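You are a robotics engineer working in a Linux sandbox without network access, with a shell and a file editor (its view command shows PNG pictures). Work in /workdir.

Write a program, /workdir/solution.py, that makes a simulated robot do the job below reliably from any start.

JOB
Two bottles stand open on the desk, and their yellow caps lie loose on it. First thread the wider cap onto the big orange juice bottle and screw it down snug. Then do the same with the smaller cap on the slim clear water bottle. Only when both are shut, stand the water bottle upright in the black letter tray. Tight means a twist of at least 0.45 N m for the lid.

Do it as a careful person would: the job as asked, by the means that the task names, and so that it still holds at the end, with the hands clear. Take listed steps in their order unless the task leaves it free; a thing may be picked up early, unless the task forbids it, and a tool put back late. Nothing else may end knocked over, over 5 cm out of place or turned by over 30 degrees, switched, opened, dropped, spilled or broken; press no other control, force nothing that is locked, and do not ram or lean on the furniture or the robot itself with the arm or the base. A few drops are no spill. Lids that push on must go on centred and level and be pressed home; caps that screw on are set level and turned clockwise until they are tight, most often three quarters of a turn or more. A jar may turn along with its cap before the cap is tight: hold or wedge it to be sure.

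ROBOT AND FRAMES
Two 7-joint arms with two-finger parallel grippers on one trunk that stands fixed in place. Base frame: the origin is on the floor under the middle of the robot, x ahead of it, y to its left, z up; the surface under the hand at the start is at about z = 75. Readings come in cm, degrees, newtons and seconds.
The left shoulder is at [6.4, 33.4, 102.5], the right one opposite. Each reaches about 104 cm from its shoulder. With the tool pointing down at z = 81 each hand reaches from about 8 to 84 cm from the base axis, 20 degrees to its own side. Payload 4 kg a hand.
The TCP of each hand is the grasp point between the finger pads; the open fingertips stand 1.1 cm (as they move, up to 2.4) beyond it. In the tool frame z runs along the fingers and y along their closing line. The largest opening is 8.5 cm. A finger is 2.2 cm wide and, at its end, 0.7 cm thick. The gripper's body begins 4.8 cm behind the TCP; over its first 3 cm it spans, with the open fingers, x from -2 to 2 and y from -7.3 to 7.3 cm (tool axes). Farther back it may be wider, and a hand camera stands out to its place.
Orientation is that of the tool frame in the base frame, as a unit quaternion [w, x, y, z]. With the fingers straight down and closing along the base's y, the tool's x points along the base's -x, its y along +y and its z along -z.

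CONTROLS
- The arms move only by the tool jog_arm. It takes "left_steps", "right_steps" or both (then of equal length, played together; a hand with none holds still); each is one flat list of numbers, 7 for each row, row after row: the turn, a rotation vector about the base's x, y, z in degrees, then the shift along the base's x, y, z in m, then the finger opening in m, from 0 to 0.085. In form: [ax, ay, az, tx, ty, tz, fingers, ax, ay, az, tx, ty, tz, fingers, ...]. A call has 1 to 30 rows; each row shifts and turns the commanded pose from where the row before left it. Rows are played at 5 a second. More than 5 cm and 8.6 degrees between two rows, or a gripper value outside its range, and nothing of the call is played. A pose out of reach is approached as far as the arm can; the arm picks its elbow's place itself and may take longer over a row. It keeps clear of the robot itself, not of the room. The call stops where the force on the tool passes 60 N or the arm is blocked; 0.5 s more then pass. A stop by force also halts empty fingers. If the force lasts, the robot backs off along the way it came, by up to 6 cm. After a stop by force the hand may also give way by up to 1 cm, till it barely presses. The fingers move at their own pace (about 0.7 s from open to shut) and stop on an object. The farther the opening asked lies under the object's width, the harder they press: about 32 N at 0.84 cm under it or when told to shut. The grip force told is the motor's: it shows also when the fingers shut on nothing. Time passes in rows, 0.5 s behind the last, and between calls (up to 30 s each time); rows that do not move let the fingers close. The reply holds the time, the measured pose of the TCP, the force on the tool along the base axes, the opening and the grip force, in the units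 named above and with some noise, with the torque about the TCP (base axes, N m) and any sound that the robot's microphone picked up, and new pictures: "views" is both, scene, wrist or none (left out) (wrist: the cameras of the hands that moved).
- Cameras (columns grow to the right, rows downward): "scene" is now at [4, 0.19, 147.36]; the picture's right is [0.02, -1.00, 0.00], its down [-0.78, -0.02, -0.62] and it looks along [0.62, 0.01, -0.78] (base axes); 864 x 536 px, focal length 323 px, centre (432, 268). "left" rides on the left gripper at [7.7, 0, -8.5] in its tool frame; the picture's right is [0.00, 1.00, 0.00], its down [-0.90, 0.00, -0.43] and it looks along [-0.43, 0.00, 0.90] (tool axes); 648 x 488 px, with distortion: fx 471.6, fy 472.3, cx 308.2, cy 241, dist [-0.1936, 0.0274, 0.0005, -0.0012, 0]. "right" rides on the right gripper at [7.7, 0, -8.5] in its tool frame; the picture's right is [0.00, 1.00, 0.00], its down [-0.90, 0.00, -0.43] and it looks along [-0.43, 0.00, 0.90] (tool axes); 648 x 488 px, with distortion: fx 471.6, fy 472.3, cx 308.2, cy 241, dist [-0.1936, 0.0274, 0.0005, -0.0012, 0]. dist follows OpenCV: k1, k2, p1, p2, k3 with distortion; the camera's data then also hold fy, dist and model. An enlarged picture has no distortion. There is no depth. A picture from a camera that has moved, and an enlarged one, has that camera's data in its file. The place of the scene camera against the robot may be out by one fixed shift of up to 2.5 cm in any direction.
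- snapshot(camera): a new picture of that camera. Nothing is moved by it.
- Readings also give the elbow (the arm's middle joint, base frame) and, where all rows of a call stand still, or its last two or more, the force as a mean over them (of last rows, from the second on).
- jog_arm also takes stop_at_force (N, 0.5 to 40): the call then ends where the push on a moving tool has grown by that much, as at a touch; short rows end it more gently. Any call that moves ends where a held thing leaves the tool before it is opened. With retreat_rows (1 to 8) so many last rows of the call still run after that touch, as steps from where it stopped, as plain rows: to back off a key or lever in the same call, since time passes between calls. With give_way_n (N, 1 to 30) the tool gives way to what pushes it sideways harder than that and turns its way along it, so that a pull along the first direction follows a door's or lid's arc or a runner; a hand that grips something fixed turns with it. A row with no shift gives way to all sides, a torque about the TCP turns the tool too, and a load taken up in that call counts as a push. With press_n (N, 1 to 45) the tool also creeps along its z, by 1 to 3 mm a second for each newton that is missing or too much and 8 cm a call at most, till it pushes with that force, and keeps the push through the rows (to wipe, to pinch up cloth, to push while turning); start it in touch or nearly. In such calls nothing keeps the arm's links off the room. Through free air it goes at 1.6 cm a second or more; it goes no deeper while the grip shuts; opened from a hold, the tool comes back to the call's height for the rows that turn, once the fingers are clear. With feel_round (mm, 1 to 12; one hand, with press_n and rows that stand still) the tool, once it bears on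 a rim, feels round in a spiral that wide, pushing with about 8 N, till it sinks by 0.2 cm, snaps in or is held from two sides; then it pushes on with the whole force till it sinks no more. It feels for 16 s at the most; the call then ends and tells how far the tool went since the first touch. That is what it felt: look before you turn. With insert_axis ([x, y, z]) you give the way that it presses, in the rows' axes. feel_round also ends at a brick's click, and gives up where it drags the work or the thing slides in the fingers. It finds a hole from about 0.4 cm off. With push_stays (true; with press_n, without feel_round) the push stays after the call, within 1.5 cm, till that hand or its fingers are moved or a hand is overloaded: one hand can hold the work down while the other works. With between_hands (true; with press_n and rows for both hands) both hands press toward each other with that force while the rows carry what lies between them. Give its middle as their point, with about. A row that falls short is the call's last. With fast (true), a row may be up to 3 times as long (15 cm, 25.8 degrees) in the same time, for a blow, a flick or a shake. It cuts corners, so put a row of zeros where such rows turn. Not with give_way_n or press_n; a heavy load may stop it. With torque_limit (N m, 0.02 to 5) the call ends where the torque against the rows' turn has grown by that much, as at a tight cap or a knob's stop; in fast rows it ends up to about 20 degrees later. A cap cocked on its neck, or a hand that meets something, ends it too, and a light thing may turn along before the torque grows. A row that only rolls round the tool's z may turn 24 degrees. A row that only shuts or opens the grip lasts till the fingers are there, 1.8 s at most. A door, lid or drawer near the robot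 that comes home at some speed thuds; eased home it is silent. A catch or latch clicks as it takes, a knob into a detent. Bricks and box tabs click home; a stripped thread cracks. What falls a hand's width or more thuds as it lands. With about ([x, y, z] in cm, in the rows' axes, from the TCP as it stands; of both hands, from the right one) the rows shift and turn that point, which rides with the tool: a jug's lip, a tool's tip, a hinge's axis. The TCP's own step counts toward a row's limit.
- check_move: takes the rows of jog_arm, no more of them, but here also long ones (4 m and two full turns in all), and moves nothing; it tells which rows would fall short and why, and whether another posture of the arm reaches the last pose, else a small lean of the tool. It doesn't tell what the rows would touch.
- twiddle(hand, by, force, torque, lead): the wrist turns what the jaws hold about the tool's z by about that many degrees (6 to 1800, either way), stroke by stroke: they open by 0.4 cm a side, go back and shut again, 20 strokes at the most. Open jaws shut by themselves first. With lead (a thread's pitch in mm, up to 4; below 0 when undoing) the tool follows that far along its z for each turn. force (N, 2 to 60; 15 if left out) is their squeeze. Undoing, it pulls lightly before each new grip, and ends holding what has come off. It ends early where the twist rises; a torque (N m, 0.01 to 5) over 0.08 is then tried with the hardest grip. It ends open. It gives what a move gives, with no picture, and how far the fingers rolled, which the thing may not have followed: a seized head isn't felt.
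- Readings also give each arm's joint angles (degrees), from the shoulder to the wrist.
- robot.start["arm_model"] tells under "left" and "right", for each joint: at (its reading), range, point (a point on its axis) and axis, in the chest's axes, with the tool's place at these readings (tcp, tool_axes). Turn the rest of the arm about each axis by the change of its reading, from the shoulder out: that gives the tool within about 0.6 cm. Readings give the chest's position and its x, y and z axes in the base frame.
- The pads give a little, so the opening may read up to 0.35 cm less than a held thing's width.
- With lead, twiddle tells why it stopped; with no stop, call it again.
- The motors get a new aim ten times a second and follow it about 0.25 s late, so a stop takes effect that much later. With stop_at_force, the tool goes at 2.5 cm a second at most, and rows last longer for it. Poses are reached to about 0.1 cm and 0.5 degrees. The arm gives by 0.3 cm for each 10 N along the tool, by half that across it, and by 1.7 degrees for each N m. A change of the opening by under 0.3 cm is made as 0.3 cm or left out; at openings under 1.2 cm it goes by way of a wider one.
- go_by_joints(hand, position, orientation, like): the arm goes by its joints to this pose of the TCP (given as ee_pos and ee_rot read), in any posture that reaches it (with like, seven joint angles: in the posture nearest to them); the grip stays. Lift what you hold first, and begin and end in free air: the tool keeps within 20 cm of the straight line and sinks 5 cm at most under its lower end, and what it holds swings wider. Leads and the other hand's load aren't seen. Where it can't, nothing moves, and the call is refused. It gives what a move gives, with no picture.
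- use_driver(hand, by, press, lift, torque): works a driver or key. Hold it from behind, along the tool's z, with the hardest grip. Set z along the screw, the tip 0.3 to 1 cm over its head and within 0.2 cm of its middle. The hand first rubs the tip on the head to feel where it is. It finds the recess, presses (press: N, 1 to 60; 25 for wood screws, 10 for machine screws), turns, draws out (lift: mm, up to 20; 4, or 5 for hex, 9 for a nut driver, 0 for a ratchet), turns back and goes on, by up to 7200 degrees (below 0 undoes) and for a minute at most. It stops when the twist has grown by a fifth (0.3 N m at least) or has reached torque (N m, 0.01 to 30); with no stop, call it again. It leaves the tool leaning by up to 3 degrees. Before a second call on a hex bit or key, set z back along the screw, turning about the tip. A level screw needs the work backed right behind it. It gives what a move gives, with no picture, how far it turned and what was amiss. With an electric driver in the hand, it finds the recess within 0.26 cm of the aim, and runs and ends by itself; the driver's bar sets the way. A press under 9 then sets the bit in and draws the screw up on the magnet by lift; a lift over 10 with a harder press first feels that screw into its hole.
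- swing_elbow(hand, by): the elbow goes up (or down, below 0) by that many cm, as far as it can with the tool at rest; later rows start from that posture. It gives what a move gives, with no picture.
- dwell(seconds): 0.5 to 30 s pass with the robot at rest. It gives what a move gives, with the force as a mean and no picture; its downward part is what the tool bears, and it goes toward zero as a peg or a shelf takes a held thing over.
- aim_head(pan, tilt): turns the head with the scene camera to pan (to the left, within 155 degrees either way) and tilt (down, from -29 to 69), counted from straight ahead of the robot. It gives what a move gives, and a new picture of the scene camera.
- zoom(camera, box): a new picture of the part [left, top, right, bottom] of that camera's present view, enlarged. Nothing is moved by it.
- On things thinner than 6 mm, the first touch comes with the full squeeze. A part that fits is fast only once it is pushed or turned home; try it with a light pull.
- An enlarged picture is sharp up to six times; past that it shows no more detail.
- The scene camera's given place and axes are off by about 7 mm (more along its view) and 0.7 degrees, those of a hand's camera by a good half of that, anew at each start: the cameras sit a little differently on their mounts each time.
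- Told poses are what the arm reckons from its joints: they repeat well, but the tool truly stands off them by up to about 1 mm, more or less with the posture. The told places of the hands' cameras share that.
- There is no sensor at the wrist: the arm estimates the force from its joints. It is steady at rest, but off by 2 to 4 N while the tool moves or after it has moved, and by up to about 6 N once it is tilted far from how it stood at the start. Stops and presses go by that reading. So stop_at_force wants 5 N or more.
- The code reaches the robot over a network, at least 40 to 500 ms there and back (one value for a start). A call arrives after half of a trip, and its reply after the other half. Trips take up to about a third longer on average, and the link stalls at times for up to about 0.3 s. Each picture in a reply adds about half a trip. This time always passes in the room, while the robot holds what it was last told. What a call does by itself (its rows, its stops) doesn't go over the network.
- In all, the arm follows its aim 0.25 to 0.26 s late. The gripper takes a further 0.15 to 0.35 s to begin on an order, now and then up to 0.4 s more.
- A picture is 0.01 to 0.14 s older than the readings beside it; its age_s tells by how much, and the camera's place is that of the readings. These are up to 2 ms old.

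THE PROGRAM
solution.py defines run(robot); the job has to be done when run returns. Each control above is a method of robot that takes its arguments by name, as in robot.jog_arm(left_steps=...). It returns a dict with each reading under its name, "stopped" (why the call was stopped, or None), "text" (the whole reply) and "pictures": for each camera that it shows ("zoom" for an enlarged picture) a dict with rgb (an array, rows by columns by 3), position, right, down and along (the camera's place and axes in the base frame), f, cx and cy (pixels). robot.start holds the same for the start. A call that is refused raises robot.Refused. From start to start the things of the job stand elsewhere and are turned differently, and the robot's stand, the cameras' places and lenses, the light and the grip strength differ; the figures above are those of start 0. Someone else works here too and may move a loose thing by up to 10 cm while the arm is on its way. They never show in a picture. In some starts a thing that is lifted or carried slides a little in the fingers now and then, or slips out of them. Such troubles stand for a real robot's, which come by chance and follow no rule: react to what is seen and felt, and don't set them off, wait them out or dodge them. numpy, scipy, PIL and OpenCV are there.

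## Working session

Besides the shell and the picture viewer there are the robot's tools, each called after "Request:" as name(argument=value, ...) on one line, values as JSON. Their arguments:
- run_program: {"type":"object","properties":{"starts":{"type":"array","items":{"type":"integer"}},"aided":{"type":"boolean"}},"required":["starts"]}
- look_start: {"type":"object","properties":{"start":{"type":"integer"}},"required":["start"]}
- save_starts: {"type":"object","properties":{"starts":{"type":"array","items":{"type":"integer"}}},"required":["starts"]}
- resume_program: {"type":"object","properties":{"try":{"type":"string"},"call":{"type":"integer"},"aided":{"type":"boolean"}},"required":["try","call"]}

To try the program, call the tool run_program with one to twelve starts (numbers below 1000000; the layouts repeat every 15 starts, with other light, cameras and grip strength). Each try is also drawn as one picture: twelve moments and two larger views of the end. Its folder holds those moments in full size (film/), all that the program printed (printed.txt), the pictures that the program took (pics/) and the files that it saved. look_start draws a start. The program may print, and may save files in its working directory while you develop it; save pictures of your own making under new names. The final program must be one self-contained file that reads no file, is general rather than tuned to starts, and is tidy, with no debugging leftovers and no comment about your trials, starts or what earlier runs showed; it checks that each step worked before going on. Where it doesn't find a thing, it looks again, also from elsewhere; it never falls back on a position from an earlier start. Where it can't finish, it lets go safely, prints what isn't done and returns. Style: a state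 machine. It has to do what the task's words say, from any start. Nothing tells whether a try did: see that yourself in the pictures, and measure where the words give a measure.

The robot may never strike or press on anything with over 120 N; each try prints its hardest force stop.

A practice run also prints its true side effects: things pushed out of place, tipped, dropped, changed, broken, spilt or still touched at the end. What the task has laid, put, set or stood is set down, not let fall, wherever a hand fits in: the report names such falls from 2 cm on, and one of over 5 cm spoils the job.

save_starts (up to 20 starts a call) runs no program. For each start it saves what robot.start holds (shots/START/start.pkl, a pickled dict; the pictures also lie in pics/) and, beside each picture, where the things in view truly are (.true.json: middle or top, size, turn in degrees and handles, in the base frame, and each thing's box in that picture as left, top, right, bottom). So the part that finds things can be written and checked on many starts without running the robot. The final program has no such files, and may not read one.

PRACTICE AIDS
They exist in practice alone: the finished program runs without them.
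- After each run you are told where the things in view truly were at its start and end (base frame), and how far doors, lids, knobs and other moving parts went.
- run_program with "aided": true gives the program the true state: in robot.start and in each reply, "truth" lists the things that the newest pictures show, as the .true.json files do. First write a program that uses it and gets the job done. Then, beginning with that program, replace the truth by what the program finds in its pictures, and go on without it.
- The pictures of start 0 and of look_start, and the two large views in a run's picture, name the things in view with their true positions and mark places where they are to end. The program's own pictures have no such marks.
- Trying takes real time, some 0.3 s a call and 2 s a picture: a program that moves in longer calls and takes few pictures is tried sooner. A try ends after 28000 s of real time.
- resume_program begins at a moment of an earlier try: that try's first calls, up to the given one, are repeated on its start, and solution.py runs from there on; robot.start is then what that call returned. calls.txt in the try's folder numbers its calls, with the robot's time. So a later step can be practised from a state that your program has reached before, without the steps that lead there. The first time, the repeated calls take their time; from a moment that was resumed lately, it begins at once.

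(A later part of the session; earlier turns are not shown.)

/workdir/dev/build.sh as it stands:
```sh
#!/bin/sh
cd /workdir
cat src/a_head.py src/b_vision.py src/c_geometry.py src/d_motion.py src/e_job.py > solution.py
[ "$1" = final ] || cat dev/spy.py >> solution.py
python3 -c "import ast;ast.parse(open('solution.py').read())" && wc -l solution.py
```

```bash
cd /workdir && for r in 028_start30 031_start33 029_start14 028_start21; do n=$(grep -n "SLIDE" runs/$r/log.txt | tail -1 | cut -d: -f1); echo == $r; sed -n "$((n-13)),$((n+12))p" runs/$r/log.txt | cut -c1-150 | grep -v snapshot; done; grep "truth.*lid3" runs/031_start33/log.txt | head -8
```

```text
== 028_start30
#112 jog_arm {} t=243.2 right n=4 p=[39.89, -9.96, 80.43] g=5.32/0.0 F=[1.4, 1.2, -1.6] Tz=0.07 q=[5, 42, -43, 111, 42, 44, 47] (l [48.17, 10.47, 93.0
#113 jog_arm {'stop_at_force': 9.0} t=246.6 right n=14 p=[39.91, -9.93, 77.5] g=5.32/0.0 F=[-0.9, 1.6, -2.5] Tz=0.03 q=[7, 45, -40, 112, 45, 40, 44] (
#114 jog_arm {} t=248.2 right n=3 p=[39.96, -9.91, 77.55] g=3.11/25.8 F=[0.7, 0.8, 1.8] Tz=0.0 q=[7, 45, -40, 112, 45, 40, 44] (l [48.17, 10.47, 93.0]
#116 jog_arm {} t=252.1 right n=15 p=[39.84, -9.99, 103.46] g=3.11/25.7 F=[0.6, 1.3, -1.1] Tz=0.05 q=[-6, 25, -60, 90, 22, 78, 65] (l [48.17, 10.46, 9
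      truth #116 lid3.2 [39.9, -10.0, 101.6] yaw 93.0 tilt 0
>>> [252 s] seat_cap
#117 jog_arm {} t=255.6 right n=14 p=[48.12, 10.44, 103.44] g=3.08/25.8 F=[-1.3, 1.3, -2.8] Tz=0.02 q=[31, 50, -48, 42, 35, 98, 59] (l [48.17, 10.46, 
      truth #117 lid3.2 [48.1, 10.4, 102.2] yaw 94.0 tilt 0
#118 jog_arm {} t=257.8 right n=6 p=[48.13, 10.41, 103.4] g=3.08/25.6 F=[-0.3, 0.3, -1.4] Tz=0.07 q=[29, 53, -60, 42, 45, 100, 126] (l [48.17, 10.46, 
      truth #118 lid3.2 [48.2, 10.4, 102.1] yaw 165.0 tilt 0
>>> SLIDE 0.74
#120 jog_arm {} t=260.1 right n=7 p=[48.06, 10.4, 99.36] g=3.08/25.8 F=[-0.3, 0.2, -1.4] Tz=0.04 q=[26, 55, -62, 50, 46, 95, 123] (l [48.17, 10.46, 93
      truth #120 lid3.2 [48.1, 10.4, 98.1] yaw 165.0 tilt 0
#121 jog_arm {'stop_at_force': 7.0} t=262.4 right n=14 p=[47.99, 10.47, 98.23] g=3.08/25.5 F=[-0.2, 1.3, 0.2] Tz=-0.02 q=[26, 55, -61, 51, 46, 93, 122
      truth #121 lid3.2 [48.1, 10.5, 96.9] yaw 165.0 tilt 0
#122 jog_arm {'press_n': 8} t=264.3 right n=6 p=[47.97, 10.49, 98.22] g=3.08/25.8 F=[0.3, 1.0, 8.3] Tz=-0.02 q=[26, 55, -61, 52, 46, 93, 122] (l [48.1
#123 jog_arm {'press_n': 10, 'feel_round': 5} t=270.4 right n=10 p=[48.12, 10.35, 97.55] g=3.08/25.2 F=[0.3, 1.7, -1.7] Tz=0.01 q=[25, 55, -60, 52, 45
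      truth #123 lid3.2 [48.2, 10.3, 96.3] yaw 165.0 tilt 0
#124 jog_arm {} t=272.0 right n=3 p=[48.16, 10.35, 97.56] g=4.41/0.1 F=[0.4, 1.6, -2.6] Tz=0.0 q=[25, 55, -60, 52, 45, 92, 122] (l [48.14, 10.37, 92.9
#125 jog_arm {} t=273.2 right n=3 p=[48.02, 10.44, 97.99] g=4.41/0.0 F=[-0.4, -0.5, -2.3] Tz=-0.03 q=[26, 55, -60, 51, 45, 92, 122] (l [48.14, 10.37, 
#126 jog_arm {} t=274.9 right n=5 p=[48.01, 10.42, 98.01] g=4.41/0.2 F=[-0.5, 0.3, -1.2] Tz=-0.01 q=[26, 55, -60, 51, 45, 92, 120] (l [48.14, 10.37, 9
#127 jog_arm {} t=276.5 right n=5 p=[48.03, 10.4, 98.03] g=4.41/0.0 F=[-0.3, 0.8, -1.6] Tz=0.0 q=[26, 54, -59, 52, 44, 92, 117] (l [48.14, 10.37, 92.9
#128 jog_arm {} t=278.2 right n=5 p=[48.02, 10.39, 98.04] g=4.41/0.0 F=[-0.1, 0.7, -2.1] Tz=-0.02 q=[26, 54, -59, 52, 44, 92, 114] (l [48.14, 10.37, 9
== 031_start33
#108 jog_arm {} t=808.4 right n=3 p=[41.01, 1.71, 80.42] g=5.32/0.1 F=[0.1, -1.5, 0.8] Tz=0.23 q=[10, 63, -68, 93, 62, 69, 48] (l [57.24, -3.17, 93.04
#109 jog_arm {'stop_at_force': 9.0} t=812.2 right n=14 p=[41.01, 1.75, 77.38] g=5.32/0.1 F=[0.4, -1.0, 0.4] Tz=0.09 q=[11, 65, -65, 94, 64, 66, 46] (l
#110 jog_arm {} t=814.3 right n=3 p=[41.06, 1.68, 77.44] g=3.12/35.4 F=[0.5, -0.8, 0.3] Tz=0.08 q=[10, 65, -66, 94, 65, 67, 46] (l [57.24, -3.17, 93.0
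#112 jog_arm {} t=819.0 right n=16 p=[40.99, 1.71, 103.46] g=3.12/35.2 F=[1.0, 0.0, -0.3] Tz=-0.04 q=[10, 47, -79, 73, 46, 94, 60] (l [57.28, -3.14, 9
      truth #112 water [57.4, -3.2, 85.7] yaw -173.0 tilt 0
      truth #112 lid3.2 [41.0, 1.6, 101.7] yaw 45.0 tilt 0
>>> [819 s] seat_cap
#113 jog_arm {} t=822.1 right n=11 p=[57.31, -3.2, 103.53] g=3.12/34.7 F=[0.4, -1.7, 1.0] Tz=0.04 q=[10, 56, -75, 45, 56, 104, 85] (l [57.28, -3.14, 9
      truth #113 lid3.2 [57.3, -3.3, 101.8] yaw 41.0 tilt 0
#114 jog_arm {} t=824.1 right n=5 p=[57.33, -3.21, 103.55] g=3.12/35.2 F=[0.3, -1.1, 0.3] Tz=0.19 q=[9, 59, -82, 45, 62, 107, 128] (l [57.28, -3.13, 9
      truth #114 lid3.2 [57.3, -3.3, 102.3] yaw 83.0 tilt 2
>>> SLIDE 0.5
#116 jog_arm {} t=826.9 right n=6 p=[57.39, -3.22, 99.57] g=3.12/34.6 F=[0.2, -0.3, 0.8] Tz=0.21 q=[7, 61, -82, 52, 62, 102, 125] (l [57.28, -3.13, 93
      truth #116 lid3.2 [57.4, -3.3, 98.3] yaw 83.0 tilt 1
#117 jog_arm {'stop_at_force': 7.0} t=829.8 right n=14 p=[57.39, -3.22, 97.61] g=3.12/34.3 F=[1.9, 0.3, 0.7] Tz=0.11 q=[6, 62, -81, 55, 62, 99, 124] (
      truth #117 lid3.2 [57.4, -3.3, 96.3] yaw 83.0 tilt 0
#118 jog_arm {'press_n': 8} t=832.1 right n=6 p=[57.37, -3.2, 97.61] g=3.12/34.5 F=[2.0, -0.4, 6.6] Tz=0.27 q=[6, 62, -81, 55, 62, 99, 124] (l [57.32,
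#119 jog_arm {} t=834.4 right n=3 p=[57.35, -3.21, 97.61] g=4.41/0.1 F=[0.4, -0.2, 1.2] Tz=0.22 q=[6, 62, -81, 55, 62, 99, 124] (l [57.35, -3.19, 93.0
#120 jog_arm {} t=835.9 right n=3 p=[57.39, -3.19, 97.54] g=4.41/0.1 F=[0.0, -0.2, 1.3] Tz=0.18 q=[6, 62, -81, 55, 62, 99, 124] (l [57.35, -3.18, 93.0
#121 jog_arm {} t=837.4 right n=3 p=[57.32, -3.2, 98.03] g=4.41/0.0 F=[-1.1, -0.9, 0.6] Tz=0.16 q=[6, 61, -81, 55, 61, 99, 124] (l [57.35, -3.18, 93.0
#122 jog_arm {} t=839.3 right n=5 p=[57.41, -3.24, 98.07] g=4.41/0.0 F=[-0.1, -0.8, 0.2] Tz=0.08 q=[6, 61, -80, 55, 61, 99, 122] (l [57.35, -3.18, 93.
#123 jog_arm {} t=841.2 right n=5 p=[57.31, -3.23, 98.09] g=4.41/0.0 F=[0.3, -1.2, 0.0] Tz=0.24 q=[6, 61, -80, 55, 60, 99, 118] (l [57.34, -3.19, 93.0
#124 jog_arm {} t=843.2 right n=5 p=[57.36, -3.22, 98.07] g=4.41/0.1 F=[0.7, -1.4, -1.0] Tz=0.0 q=[6, 61, -79, 55, 60, 99, 116] (l [57.35, -3.18, 93.0
#125 jog_arm {} t=845.0 right n=3 p=[57.36, -3.17, 98.09] g=3.15/35.1 F=[-1.0, -0.8, 1.4] Tz=0.06 q=[6, 61, -79, 54, 60, 99, 116] (l [57.36, -3.18, 93
== 029_start14
#196 jog_arm {} t=689.8 right n=4 p=[31.2, -2.63, 80.48] g=5.32/0.1 F=[-1.5, -0.8, 0.5] Tz=-0.04 q=[41, 34, -13, 115, 14, 33, -4] (l [53.96, 3.06, 92.
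#197 jog_arm {'stop_at_force': 9.0} t=693.4 right n=15 p=[31.16, -2.62, 77.5] g=5.32/0.1 F=[-0.3, -1.0, 1.0] Tz=0.12 q=[42, 37, -11, 116, 15, 28, -5] 
#198 jog_arm {} t=695.2 right n=3 p=[31.2, -2.59, 77.54] g=3.11/25.8 F=[-0.3, -1.2, 0.9] Tz=0.11 q=[42, 37, -11, 116, 15, 28, -5] (l [53.96, 3.05, 92.
#200 jog_arm {} t=699.0 right n=15 p=[31.17, -2.65, 103.54] g=3.11/26.2 F=[-0.2, 1.3, 0.8] Tz=0.06 q=[35, 14, -19, 94, 5, 73, 4] (l [53.96, 3.05, 92.9
      truth #200 lid3.2 [31.2, -2.6, 101.6] yaw 109.0 tilt 0
>>> [699 s] seat_cap
#201 jog_arm {} t=702.5 right n=14 p=[53.65, 3.02, 103.47] g=3.11/25.8 F=[-1.3, -1.0, 1.4] Tz=0.07 q=[32, 43, -14, 46, 10, 92, 18] (l [53.97, 3.05, 92
      truth #201 lid3.2 [53.8, 3.0, 101.6] yaw 109.0 tilt 0
#202 jog_arm {} t=705.3 right n=8 p=[53.64, 2.97, 103.52] g=3.11/25.3 F=[-1.1, -1.3, 1.4] Tz=0.29 q=[23, 47, -42, 46, 30, 95, 120] (l [53.97, 3.05, 92
      truth #202 lid3.2 [53.7, 2.9, 102.0] yaw -138.0 tilt 0
>>> SLIDE 0.45
#204 jog_arm {} t=707.4 right n=6 p=[53.73, 3.02, 99.65] g=3.11/25.5 F=[-1.2, 0.4, 1.6] Tz=-0.04 q=[21, 48, -42, 52, 30, 88, 119] (l [53.97, 3.05, 92.
      truth #204 lid3.2 [53.8, 3.0, 98.2] yaw -138.0 tilt 0
#205 jog_arm {'stop_at_force': 7.0} t=709.8 right n=14 p=[53.68, 3.01, 98.44] g=3.11/25.9 F=[-0.8, -0.6, 1.3] Tz=0.15 q=[21, 48, -41, 54, 30, 86, 118]
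      truth #205 lid3.2 [53.8, 3.0, 96.9] yaw -138.0 tilt 0
#206 jog_arm {'press_n': 8} t=711.6 right n=6 p=[53.69, 3.01, 98.44] g=3.11/26.0 F=[-1.5, -1.3, 7.5] Tz=-0.04 q=[21, 48, -42, 54, 30, 86, 119] (l [53.
#207 jog_arm {'press_n': 10, 'feel_round': 5} t=715.1 right n=10 p=[53.84, 3.05, 97.78] g=3.11/25.6 F=[-0.9, 0.2, 1.1] Tz=-0.09 q=[21, 49, -41, 53, 30
      truth #207 lid3.2 [53.9, 3.0, 96.3] yaw -138.0 tilt 0
#208 jog_arm {} t=716.5 right n=3 p=[53.92, 3.08, 97.79] g=4.3/0.0 F=[-0.8, 0.5, -0.1] Tz=0.07 q=[21, 49, -41, 53, 30, 87, 119] (l [53.96, 3.01, 92.92
#209 jog_arm {} t=717.7 right n=3 p=[53.63, 2.98, 98.01] g=4.3/0.0 F=[-2.0, 0.3, 1.0] Tz=-0.03 q=[21, 48, -41, 54, 30, 86, 119] (l [53.96, 3.0, 92.94]
#210 jog_arm {} t=719.3 right n=5 p=[53.61, 2.98, 97.97] g=4.3/0.1 F=[-2.0, -0.3, 0.7] Tz=0.12 q=[21, 48, -41, 54, 29, 86, 116] (l [53.96, 3.0, 92.94]
#211 jog_arm {} t=720.9 right n=5 p=[53.62, 2.96, 98.0] g=4.3/0.1 F=[-0.9, 0.3, 1.9] Tz=0.01 q=[21, 48, -40, 55, 29, 85, 113] (l [53.96, 3.0, 92.94] 3
#212 jog_arm {} t=722.5 right n=5 p=[53.62, 2.94, 97.97] g=4.3/0.0 F=[-0.2, 0.1, 1.7] Tz=-0.11 q=[21, 48, -40, 55, 28, 85, 111] (l [53.96, 3.0, 92.94]
== 028_start21
#157 jog_arm {} t=377.8 right n=4 p=[39.82, 0.11, 80.51] g=5.41/0.1 F=[-1.1, 1.1, -0.3] Tz=-0.07 q=[83, 57, 68, 101, -59, 66, -94] (l [54.35, 2.44, 93
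#158 jog_arm {'stop_at_force': 9.0} t=381.5 right n=15 p=[39.82, 0.13, 77.54] g=5.41/0.0 F=[-1.2, 0.5, -2.2] Tz=0.02 q=[81, 60, 66, 102, -62, 63, -93]
#159 jog_arm {} t=383.7 right n=3 p=[39.75, 0.1, 77.56] g=3.15/42.2 F=[-1.2, 0.4, -2.2] Tz=0.02 q=[82, 60, 66, 102, -62, 63, -93] (l [54.35, 2.44, 93.
      truth #159 lid3.2 [39.8, 0.0, 75.7] yaw 90.0 tilt 0
#161 jog_arm {} t=387.7 right n=15 p=[39.9, 0.12, 103.44] g=3.13/41.9 F=[-0.3, -1.1, -0.8] Tz=0.07 q=[86, 41, 82, 81, -41, 92, -108] (l [54.35, 2.44, 
      truth #161 lid3.2 [40.0, 0.0, 101.6] yaw 87.0 tilt 0
>>> [388 s] seat_cap
#162 jog_arm {} t=390.4 right n=10 p=[54.15, 2.4, 103.52] g=3.13/41.9 F=[-0.2, 0.3, 0.3] Tz=0.1 q=[59, 52, 71, 48, -50, 103, -113] (l [54.35, 2.44, 93
      truth #162 lid3.2 [54.2, 2.3, 102.1] yaw 82.0 tilt 0
#163 jog_arm {} t=395.2 right n=15 p=[54.2, 2.4, 103.51] g=3.13/41.9 F=[0.6, -1.5, -1.0] Tz=0.0 q=[20, 49, -50, 45, 36, 96, 89] (l [54.34, 2.44, 93.07
      truth #163 lid3.2 [54.3, 2.4, 102.0] yaw -36.0 tilt 1
>>> SLIDE 0.42
#165 jog_arm {} t=397.4 right n=6 p=[54.19, 2.39, 99.69] g=3.13/41.8 F=[0.1, 0.0, 0.9] Tz=-0.04 q=[19, 50, -49, 51, 36, 91, 88] (l [54.34, 2.44, 93.07
      truth #165 lid3.2 [54.2, 2.4, 98.2] yaw -36.0 tilt 0
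#166 jog_arm {'stop_at_force': 7.0} t=400.6 right n=14 p=[54.14, 2.43, 98.0] g=3.13/41.5 F=[1.2, 0.3, -1.2] Tz=0.03 q=[18, 50, -49, 54, 36, 88, 87] (l
      truth #166 lid3.2 [54.2, 2.4, 96.9] yaw -37.0 tilt 0
#167 jog_arm {'press_n': 8} t=402.4 right n=6 p=[54.19, 2.44, 98.0] g=3.13/41.7 F=[0.7, -0.9, 8.2] Tz=-0.02 q=[18, 50, -49, 54, 36, 88, 87] (l [54.34,
#168 jog_arm {'press_n': 10, 'feel_round': 5} t=408.7 right n=10 p=[54.31, 2.32, 97.35] g=3.13/41.8 F=[-0.2, 2.4, -1.0] Tz=-0.05 q=[18, 51, -49, 54, 3
      truth #168 lid3.2 [54.4, 2.3, 96.3] yaw -37.0 tilt 0
#169 jog_arm {} t=410.4 right n=3 p=[54.37, 2.35, 97.36] g=4.39/0.1 F=[-0.7, 1.7, -0.4] Tz=0.0 q=[18, 51, -48, 54, 35, 87, 87] (l [54.36, 2.34, 93.11]
#170 jog_arm {} t=412.2 right n=5 p=[54.3, 2.33, 97.35] g=4.39/0.1 F=[-0.5, -0.6, -1.4] Tz=-0.18 q=[15, 54, -60, 54, 45, 90, 125] (l [54.36, 2.35, 93.
#171 jog_arm {} t=413.5 right n=3 p=[54.23, 2.41, 98.04] g=4.39/0.0 F=[1.6, 0.0, -1.8] Tz=-0.08 q=[16, 54, -60, 53, 44, 92, 126] (l [54.36, 2.35, 93.1
#172 jog_arm {} t=415.2 right n=5 p=[54.2, 2.43, 98.08] g=4.39/0.1 F=[2.4, 0.8, -1.3] Tz=0.06 q=[16, 54, -60, 53, 44, 92, 123] (l [54.36, 2.36, 93.11]
#173 jog_arm {} t=416.9 right n=5 p=[54.18, 2.45, 98.04] g=4.39/0.0 F=[1.3, -0.2, 1.2] Tz=0.03 q=[16, 54, -59, 53, 44, 91, 120] (l [54.37, 2.36, 93.11
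      truth #0 lid3.2 [41.8, 2.7, 75.6] yaw -150.0 tilt 180
      truth #26 lid3.2 [41.7, 2.7, 78.4] yaw -149.0 tilt 180
      truth #27 lid3.2 [42.1, 2.9, 79.7] yaw 130.0 tilt 90
      truth #28 lid3.2 [42.1, 2.8, 76.7] yaw 130.0 tilt 90
      truth #57 lid3.2 [42.1, 2.6, 76.6] yaw 128.0 tilt 90
      truth #58 lid3.2 [42.1, 2.6, 79.3] yaw 128.0 tilt 90
      truth #59 lid3.2 [41.9, 2.4, 79.5] yaw 54.0 tilt 45
      truth #60 lid3.2 [41.9, 2.4, 76.6] yaw 54.0 tilt 45
```

```bash
cd /workdir && dev/build.sh
```

```text
1399 solution.py
```

Request:
run_program(starts=[49,55,48,51,56,47,50,57,46,64,70,63], aided=true)

```text
start 49: the program ran to its end; ended at 518 s after 223 calls; force stops 0; side effects: none; picture: runs/032_start49/film.png
truly, at the start (base frame, cm): orange juice bottle middle [44.8, -41.7, 85.4], turned -157.0 degrees; water bottle middle [35.5, 3.1, 85.6], turned -116.0 degrees; letter tray top [57.8, 19.8, 75.4], turned -177.0 degrees; letter tray middle [57.8, 19.8, 78.2], turned -177.0 degrees; lid middle [40.0, -5.0, 75.6], turned 90.0 degrees; lid middle [42.0, -29.0, 75.7], turned 90.0 degrees
truly, at the end (base frame, cm): orange juice bottle middle [45.0, -41.8, 85.4], turned -158.0 degrees; water bottle middle [59.2, 21.1, 86.0], turned -116.0 degrees; letter tray top [57.8, 19.8, 75.4], turned -177.0 degrees; lid middle [45.0, -41.8, 95.4], turned 135.0 degrees
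[0 s] survey
[20 s] choose [ 45.4 -41.7] [35.9  3.5] [ 42.7 -29.1] [40.6 -4.6]
[20 s] lay_out_cap
[76 s] choose [ 45.4 -41.7] [35.9  3.5] [ 36. -24.] [40.6 -4.6]
[76 s] steady
[126 s] fetch_cap
[158 s] seat_cap
SLIDE -0.12
[175 s] screw_down
[188 s] tighten
The wide cap is on the juice bottle, tightened with 0.63 N m.
[210 s] let_go
[230 s] choose [ 45.1 -42. ] [35.9  3.5] [40.6 -4.6]
[230 s] lay_out_cap
[280 s] choose [ 45.1 -42. ] [35.9  3.5] [45. -9.]
[280 s] steady
[330 s] fetch_cap
[361 s] seat_cap
[378 s] screw_down
[390 s] tighten
The small cap is on the water bottle, tightened with 0.65 N m.
[418 s] let_go
[439 s] choose [ 45.1 -42. ] [35.7  3. ]
[439 s] stow
[491 s] survey
[513 s] choose [ 45.2 -42.1] [59.3 20.9]
[513 s] finish
Both bottles are shut, and the water bottle stands in the tray.

start 55: the program ran to its end; ended at 542 s after 226 calls; force stops 0; side effects: none; picture: runs/032_start55/film.png
truly, at the start (base frame, cm): orange juice bottle middle [42.8, -6.7, 85.4], turned 164.0 degrees; water bottle middle [30.4, 7.7, 85.6], turned -71.0 degrees; letter tray top [38.2, 39.5, 75.4], turned 55.0 degrees; lid middle [35.0, -5.0, 75.6], turned 90.0 degrees; lid middle [37.0, -29.0, 75.7], turned 90.0 degrees; letter tray middle [38.2, 39.5, 78.2], turned 55.0 degrees
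truly, at the end (base frame, cm): orange juice bottle middle [42.8, -6.7, 85.4], turned 163.0 degrees; water bottle middle [37.8, 40.5, 86.0], turned -89.0 degrees; letter tray top [38.2, 39.5, 75.4], turned 55.0 degrees; lid middle [37.8, 40.5, 96.4], turned -23.0 degrees; letter tray middle [38.2, 39.5, 78.3], turned 55.0 degrees
[0 s] survey
[26 s] choose [42.7 -6.5] [30.2  7.8] [ 37.1 -28.7] [34.9 -4.7]
[26 s] steady
[79 s] fetch_cap
[113 s] seat_cap
[132 s] screw_down
[160 s] tighten
The wide cap is on the juice bottle, tightened with 0.73 N m.
[180 s] let_go
[201 s] choose [42.8 -6.8] [30.2  7.8] [34.9 -4.7]
[201 s] lay_out_cap
[262 s] choose [42.8 -6.8] [30.2  7.8] [ 36. -21.]
[262 s] steady
[324 s] fetch_cap
[360 s] seat_cap
[375 s] screw_down
[409 s] tighten
The small cap is on the water bottle, tightened with 0.69 N m.
[438 s] let_go
[459 s] choose [42.8 -6.8] [30.4  7.5]
[459 s] stow
[513 s] survey
[537 s] choose [42.6 -6.5] [38.6 40.9]
[537 s] finish
Both bottles are shut, and the water bottle stands in the tray.

start 48: the program ran to its end; ended at 503 s after 248 calls; force stops 0; side effects: none; picture: runs/032_start48/film.png
truly, at the start (base frame, cm): orange juice bottle middle [59.1, -36.9, 85.4], turned 178.0 degrees; water bottle middle [73.8, 5.0, 85.6], turned -173.0 degrees; letter tray top [43.2, 36.9, 75.4], turned -35.0 degrees; lid middle [42.0, -24.0, 75.7], turned 90.0 degrees; lid middle [40.0, 0.0, 75.6], turned 90.0 degrees
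truly, at the end (base frame, cm): orange juice bottle middle [59.1, -36.8, 85.4], turned 179.0 degrees; water bottle middle [44.2, 39.0, 86.0], turned 179.0 degrees; letter tray top [43.2, 36.9, 75.4], turned -35.0 degrees; lid middle [44.2, 39.0, 96.4], turned -143.0 degrees; lid middle [59.1, -36.8, 95.4], turned -119.0 degrees
[0 s] survey
[29 s] choose [ 58.8 -36.8] [73.5  5. ] [ 41.6 -23.9] [39.7 -0.1]
[29 s] steady
[78 s] fetch_cap
[108 s] seat_cap
SLIDE 0.11
[120 s] screw_down
[135 s] tighten
The wide cap is on the juice bottle, tightened with 0.74 N m.
[160 s] let_go
[179 s] choose [ 59.2 -37.1] [73.5  5. ] [39.7 -0.1]
[179 s] bring_near
bring_near: stopped in row 6 (left hand): the held thing left the tool; the commanded pose is now the measured one
[208 s] recover
[215 s] survey
[233 s] choose [ 58.7 -36.6] [73.4  5.6] [39.6 -0.1]
[233 s] bring_near
[270 s] choose [ 58.7 -36.6] [57. -3.] [39.6 -0.1]
[270 s] steady
[325 s] fetch_cap
[353 s] seat_cap
[364 s] screw_down
[376 s] tighten
The small cap is on the water bottle, tightened with 0.69 N m.
[403 s] let_go
[422 s] choose [ 58.7 -36.6] [57. -3.]
[422 s] stow
[477 s] survey
[498 s] choose [ 58.7 -36.6] [44.4 38.8]
[498 s] finish
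Both bottles are shut, and the water bottle stands in the tray.

start 51: the program ran to its end; ended at 588 s after 256 calls; force stops 0; side effects: none; picture: runs/032_start51/film.png
truly, at the start (base frame, cm): orange juice bottle middle [53.4, -26.3, 85.4], turned -46.0 degrees; water bottle middle [62.6, 6.6, 85.6], turned 127.0 degrees; letter tray top [60.8, 36.4, 75.4], turned -148.0 degrees; lid middle [40.0, 0.0, 75.6], turned 90.0 degrees; lid middle [42.0, -24.0, 75.7], turned 90.0 degrees
truly, at the end (base frame, cm): orange juice bottle middle [53.5, -26.4, 85.4], turned -45.0 degrees; water bottle middle [61.7, 36.0, 86.0], turned 103.0 degrees; letter tray top [60.8, 36.4, 75.4], turned -148.0 degrees; lid middle [61.7, 36.0, 96.4], turned 38.0 degrees; lid middle [53.5, -26.4, 95.4], turned 172.0 degrees
[0 s] survey
[26 s] choose [ 53.5 -26.4] [62.7  6.6] [ 42. -24.] [40.  0.]
[26 s] lay_out_cap
[78 s] choose [ 53.5 -26.4] [62.7  6.6] [ 36. -24.] [40.  0.]
[78 s] steady
[135 s] fetch_cap
[169 s] seat_cap
[183 s] screw_down
[196 s] tighten
The wide cap is on the juice bottle, tightened with 0.76 N m.
[219 s] let_go
[241 s] choose [ 53.5 -26.6] [62.7  6.6] [40.  0.]
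[241 s] bring_near
[286 s] choose [ 53.5 -26.6] [54.  3.] [40.  0.]
[286 s] steady
[337 s] fetch_cap
[372 s] seat_cap
[392 s] screw_down
[422 s] tighten
The small cap is on the water bottle, tightened with 0.73 N m.
[480 s] let_go
[501 s] choose [ 53.5 -26.6] [53.8  2.8]
[501 s] stow
[558 s] survey
[582 s] choose [ 53.5 -26.4] [62.3 36. ]
[582 s] finish
Both bottles are shut, and the water bottle stands in the tray.

start 56: the program ran to its end; ended at 549 s after 211 calls; force stops 0; side effects: none; picture: runs/032_start56/film.png
truly, at the start (base frame, cm): orange juice bottle middle [46.0, -35.1, 85.4], turned 122.0 degrees; water bottle middle [47.6, -2.7, 85.6], turned -16.0 degrees; letter tray top [48.4, 38.0, 75.4], turned 87.0 degrees; lid middle [37.0, -34.0, 75.7], turned 90.0 degrees; lid middle [35.0, -10.0, 75.6], turned 90.0 degrees
truly, at the end (base frame, cm): orange juice bottle middle [45.9, -35.1, 85.4], turned 118.0 degrees; water bottle middle [48.1, 39.2, 86.0], turned -31.0 degrees; letter tray top [48.4, 38.0, 75.4], turned 87.0 degrees; lid middle [48.1, 39.2, 96.4], turned -119.0 degrees; lid middle [45.9, -35.1, 95.4], turned -65.0 degrees
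[0 s] survey
[27 s] choose [ 46.  -35.1] [47.6 -2.7] [ 36.9 -33.9] [ 34.7 -10. ]
[27 s] lay_out_cap
[94 s] choose [ 46.  -35.1] [47.6 -2.7] [ 54. -18.] [ 34.7 -10. ]
[94 s] steady
[154 s] fetch_cap
[189 s] seat_cap
[206 s] screw_down
[221 s] tighten
The wide cap is on the juice bottle, tightened with 0.78 N m.
[251 s] let_go
[274 s] choose [ 46.  -35.4] [47.6 -2.7] [ 34.7 -10. ]
[274 s] steady
[335 s] fetch_cap
[367 s] seat_cap
[385 s] screw_down
[400 s] tighten
The small cap is on the water bottle, tightened with 0.78 N m.
[432 s] let_go
[455 s] choose [ 46.  -35.4] [47.5 -2.8]
[455 s] stow
[516 s] survey
[543 s] choose [ 45.9 -35.1] [48.2 38.5]
[543 s] finish
Both bottles are shut, and the water bottle stands in the tray.

start 47: the program ran to its end; ended at 576 s after 267 calls; force stops 0; side effects: water broken; picture: runs/032_start47/film.png
truly, at the start (base frame, cm): orange juice bottle middle [46.5, -17.1, 85.4], turned -67.0 degrees; water bottle middle [67.1, -0.6, 85.6], turned 97.0 degrees; letter tray top [59.9, 24.0, 75.4], turned -115.0 degrees; lid middle [42.0, -29.0, 75.7], turned 90.0 degrees; lid middle [40.0, -5.0, 75.6], turned 90.0 degrees
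truly, at the end (base frame, cm): orange juice bottle middle [46.3, -17.2, 85.4], turned -69.0 degrees; water bottle middle [57.3, -3.1, 85.6], turned 97.0 degrees; letter tray top [59.9, 24.0, 75.4], turned -115.0 degrees
[0 s] survey
[23 s] choose [ 46.1 -17.5] [67.1 -1. ] [ 41.7 -29.5] [39.9 -5.6]
[23 s] steady
[71 s] fetch_cap
[102 s] seat_cap
[115 s] screw_down
[127 s] tighten
The wide cap is on the juice bottle, tightened with 0.80 N m.
[149 s] let_go
[171 s] choose [ 46.2 -17.1] [67.1 -1. ] [39.9 -5.6]
[171 s] bring_near
[209 s] choose [ 46.2 -17.1] [57. -3.] [39.9 -5.6]
[209 s] steady
steady: the hand missed the water bottle
[253 s] recover
[265 s] survey
[289 s] choose [ 46.  -17.7] [57.4 -3.6] [39.7 -5.5]
[289 s] steady
steady: the hand missed the water bottle
[329 s] recover
[341 s] survey
[364 s] choose [ 46.1 -17.7] [57.4 -3.6] [39.7 -5.5]
[364 s] steady
steady: the hand missed the water bottle
[403 s] recover
[415 s] survey
[439 s] choose [ 46.  -17.6] [57.4 -3.6] [39.7 -5.5]
[439 s] steady
steady: the hand missed the water bottle
[478 s] recover
[489 s] survey
[513 s] choose [ 46.  -17.7] [57.3 -3.6] [39.6 -5.5]
[513 s] steady
steady: the hand missed the water bottle
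[552 s] give_up
Not done: the water bottle isn't shut tight; the water bottle doesn't stand in the tray.

start 50: the program ran to its end; ended at 471 s after 218 calls; force stops 0; side effects: none; picture: runs/032_start50/film.png
truly, at the start (base frame, cm): orange juice bottle middle [47.5, -18.6, 85.4], turned -78.0 degrees; water bottle middle [68.8, 12.8, 85.6], turned 172.0 degrees; letter tray top [38.0, 30.3, 75.4], turned -131.0 degrees; lid middle [37.0, -29.0, 75.7], turned 90.0 degrees; letter tray middle [38.0, 30.3, 78.2], turned -131.0 degrees; lid middle [35.0, -5.0, 75.6], turned 90.0 degrees
truly, at the end (base frame, cm): orange juice bottle middle [47.3, -18.3, 85.4], turned -86.0 degrees; water bottle middle [39.1, 32.0, 86.0], turned 166.0 degrees; letter tray top [38.0, 30.3, 75.4], turned -131.0 degrees; lid middle [39.1, 32.0, 96.4], turned -75.0 degrees
[0 s] survey
[23 s] choose [ 47.6 -18.9] [69.1 12.6] [ 37.  -29.3] [35.  -5.2]
[23 s] steady
[73 s] fetch_cap
[105 s] seat_cap
[124 s] screw_down
[151 s] tighten
The wide cap is on the juice bottle, tightened with 0.51 N m.
[180 s] let_go
[199 s] choose [ 47.3 -18.5] [69.1 12.6] [35.  -5.2]
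[199 s] bring_near
[235 s] choose [ 47.3 -18.5] [54.  3.] [35.  -5.2]
[235 s] steady
[287 s] fetch_cap
[317 s] seat_cap
[330 s] screw_down
[343 s] tighten
The small cap is on the water bottle, tightened with 0.74 N m.
[373 s] let_go
[393 s] choose [ 47.3 -18.5] [54.2  3.1]
[393 s] stow
[444 s] survey
[466 s] choose [ 47.3 -18.5] [38.9 31.5]
[466 s] finish
Both bottles are shut, and the water bottle stands in the tray.

start 57: the program ran to its end; ended at 493 s after 226 calls; force stops 0; side effects: none; picture: runs/032_start57/film.png
truly, at the start (base frame, cm): orange juice bottle middle [50.4, -30.6, 85.4], turned 134.0 degrees; water bottle middle [60.5, -5.6, 85.6], turned -144.0 degrees; letter tray top [59.3, 26.4, 75.4], turned 129.0 degrees; letter tray middle [59.3, 26.4, 78.2], turned 129.0 degrees; lid middle [35.0, -10.0, 75.6], turned 90.0 degrees; lid middle [37.0, -34.0, 75.7], turned 90.0 degrees
truly, at the end (base frame, cm): orange juice bottle middle [50.5, -30.7, 85.4], turned 134.0 degrees; water bottle middle [56.6, 26.4, 86.0], turned -168.0 degrees; lid middle [50.5, -30.7, 95.4], turned 61.0 degrees
[0 s] survey
[25 s] choose [ 50.3 -30.1] [60.2 -5.1] [ 36.9 -33.4] [34.7 -9.6]
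[25 s] steady
[73 s] fetch_cap
[108 s] seat_cap
[130 s] screw_down
[158 s] tighten
The wide cap is on the juice bottle, tightened with 0.73 N m.
[178 s] let_go
[199 s] choose [ 50.4 -30.6] [60.2 -5.1] [34.7 -9.6]
[199 s] steady
[259 s] fetch_cap
[290 s] seat_cap
[304 s] screw_down
[316 s] tighten
The small cap is on the water bottle, tightened with 0.65 N m.
[395 s] let_go
[416 s] choose [ 50.4 -30.6] [60.3 -5.6]
[416 s] stow
[470 s] survey
[490 s] choose [ 50.3 -30.1] [57. 26.]
[490 s] finish
Both bottles are shut, and the water bottle stands in the tray.

start 46: the program ran to its end; ended at 460 s after 202 calls; force stops 0; side effects: none; picture: runs/032_start46/film.png
truly, at the start (base frame, cm): orange juice bottle middle [27.3, -19.9, 85.4], turned 20.0 degrees; water bottle middle [48.9, 6.2, 85.6], turned 19.0 degrees; letter tray top [37.9, 33.9, 75.4], turned 136.0 degrees; lid middle [37.0, -29.0, 75.7], turned 90.0 degrees; lid middle [35.0, -5.0, 75.6], turned 90.0 degrees
truly, at the end (base frame, cm): orange juice bottle middle [27.5, -20.0, 85.4], turned 21.0 degrees; water bottle middle [37.7, 33.9, 86.0], turned 10.0 degrees; lid middle [37.7, 33.9, 96.4], turned -55.0 degrees; lid middle [27.5, -20.0, 95.4], turned 8.0 degrees
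[0 s] survey
[29 s] choose [ 27.1 -19.8] [48.7  6.2] [ 36.7 -28.8] [34.6 -5.1]
[29 s] steady
[82 s] fetch_cap
[116 s] seat_cap
[129 s] screw_down
[142 s] tighten
The wide cap is on the juice bottle, tightened with 0.67 N m.
[164 s] let_go
[186 s] choose [ 27.4 -20.2] [48.7  6.2] [34.6 -5.1]
[186 s] steady
[238 s] fetch_cap
[270 s] seat_cap
[288 s] screw_down
[302 s] tighten
The small cap is on the water bottle, tightened with 0.73 N m.
[353 s] let_go
[374 s] choose [ 27.4 -20.2] [49.  6.]
[374 s] stow
[429 s] survey
[454 s] choose [ 27.2 -19.9] [38.  33.9]
[454 s] finish
Both bottles are shut, and the water bottle stands in the tray.

start 64: the program ran to its end; ended at 614 s after 234 calls; force stops 0; side effects: none; picture: runs/032_start64/film.png
truly, at the start (base frame, cm): orange juice bottle middle [44.8, -41.7, 85.4], turned -157.0 degrees; water bottle middle [35.5, 3.1, 85.6], turned -116.0 degrees; letter tray top [57.8, 19.8, 75.4], turned -177.0 degrees; lid middle [40.0, -5.0, 75.6], turned 90.0 degrees; letter tray middle [57.8, 19.8, 78.2], turned -177.0 degrees; lid middle [42.0, -29.0, 75.7], turned 90.0 degrees
truly, at the end (base frame, cm): orange juice bottle middle [45.1, -41.8, 85.4], turned -159.0 degrees; water bottle middle [58.0, 21.1, 86.0], turned -115.0 degrees; letter tray top [57.8, 19.8, 75.4], turned -177.0 degrees; lid middle [45.1, -41.8, 95.4], turned -136.0 degrees
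[0 s] survey
[24 s] choose [ 45.2 -42.1] [36.1  3.1] [ 42.4 -29.2] [40.5 -5.1]
[24 s] lay_out_cap
[85 s] choose [ 45.2 -42.1] [36.1  3.1] [ 36. -24.] [40.5 -5.1]
[85 s] steady
[152 s] fetch_cap
[185 s] seat_cap
[200 s] screw_down
[240 s] tighten
The wide cap is on the juice bottle, tightened with 0.78 N m.
[260 s] let_go
[285 s] choose [ 45.1 -42. ] [36.1  3.1] [40.5 -5.1]
[285 s] lay_out_cap
[341 s] choose [ 45.1 -42. ] [36.1  3.1] [45. -9.]
[341 s] steady
[404 s] fetch_cap
[438 s] seat_cap
[454 s] screw_down
[469 s] tighten
The small cap is on the water bottle, tightened with 0.79 N m.
[501 s] let_go
[524 s] choose [ 45.1 -42. ] [35.8  2.9]
[524 s] stow
[582 s] survey
[608 s] choose [ 45.4 -42.1] [58.5 21. ]
[608 s] finish
Both bottles are shut, and the water bottle stands in the tray.

start 70: the program ran to its end; ended at 496 s after 219 calls; force stops 0; side effects: none; picture: runs/032_start70/film.png
truly, at the start (base frame, cm): orange juice bottle middle [42.8, -6.7, 85.4], turned 164.0 degrees; water bottle middle [30.4, 7.7, 85.6], turned -71.0 degrees; letter tray top [38.2, 39.5, 75.4], turned 55.0 degrees; lid middle [37.0, -29.0, 75.7], turned 90.0 degrees; lid middle [35.0, -5.0, 75.6], turned 90.0 degrees; letter tray middle [38.2, 39.5, 78.2], turned 55.0 degrees
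truly, at the end (base frame, cm): orange juice bottle middle [43.0, -6.9, 85.4], turned 163.0 degrees; water bottle middle [37.9, 39.6, 86.0], turned -81.0 degrees; lid middle [37.9, 39.6, 96.4], turned -23.0 degrees; letter tray middle [38.2, 39.5, 78.3], turned 55.0 degrees
[0 s] survey
[22 s] choose [43.2 -7. ] [30.9  7.6] [ 37.3 -29.4] [35.4 -5.2]
[22 s] steady
[74 s] fetch_cap
[106 s] seat_cap
SLIDE 0.11
[120 s] screw_down
[146 s] tighten
The wide cap is on the juice bottle, tightened with 0.78 N m.
[168 s] let_go
[189 s] choose [43.  -6.9] [30.9  7.6] [35.4 -5.2]
[189 s] lay_out_cap
[248 s] choose [43.  -6.9] [30.9  7.6] [ 36. -21.]
[248 s] steady
[305 s] fetch_cap
[338 s] seat_cap
SLIDE 0.13
[352 s] screw_down
[365 s] tighten
The small cap is on the water bottle, tightened with 0.69 N m.
[396 s] let_go
[416 s] choose [43.  -6.9] [30.5  7.5]
[416 s] stow
[468 s] survey
[491 s] choose [43.3 -7.2] [37.7 39.9]
[491 s] finish
Both bottles are shut, and the water bottle stands in the tray.

start 63: the program ran to its end; ended at 444 s after 210 calls; force stops 0; side effects: none; picture: runs/032_start63/film.png
truly, at the start (base frame, cm): orange juice bottle middle [59.1, -36.9, 85.4], turned 178.0 degrees; water bottle middle [73.8, 5.0, 85.6], turned -173.0 degrees; letter tray top [43.2, 36.9, 75.4], turned -35.0 degrees; lid middle [42.0, -24.0, 75.7], turned 90.0 degrees; lid middle [40.0, 0.0, 75.6], turned 90.0 degrees
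truly, at the end (base frame, cm): orange juice bottle middle [59.3, -36.9, 85.4], turned 179.0 degrees; water bottle middle [44.9, 38.8, 86.0], turned -178.0 degrees; letter tray top [43.2, 36.9, 75.4], turned -35.0 degrees; lid middle [44.9, 38.8, 96.4], turned -140.0 degrees; lid middle [59.3, -36.9, 95.4], turned -114.0 degrees
[0 s] survey
[23 s] choose [ 59.6 -37.4] [74.7  4.7] [ 42.6 -24.3] [40.6 -0.1]
[23 s] steady
[70 s] fetch_cap
[98 s] seat_cap
[110 s] screw_down
[122 s] tighten
The wide cap is on the juice bottle, tightened with 0.75 N m.
[150 s] let_go
[168 s] choose [ 59.4 -37.3] [74.7  4.7] [40.6 -0.1]
[168 s] bring_near
[209 s] choose [ 59.4 -37.3] [57. -3.] [40.6 -0.1]
[209 s] steady
[263 s] fetch_cap
[291 s] seat_cap
[307 s] screw_down
[318 s] tighten
The small cap is on the water bottle, tightened with 0.87 N m.
[344 s] let_go
[363 s] choose [ 59.4 -37.3] [56.9 -3.1]
[363 s] stow
[418 s] survey
[439 s] choose [ 59.6 -37.3] [45.1 38.4]
[439 s] finish
Both bottles are shut, and the water bottle stands in the tray.
```

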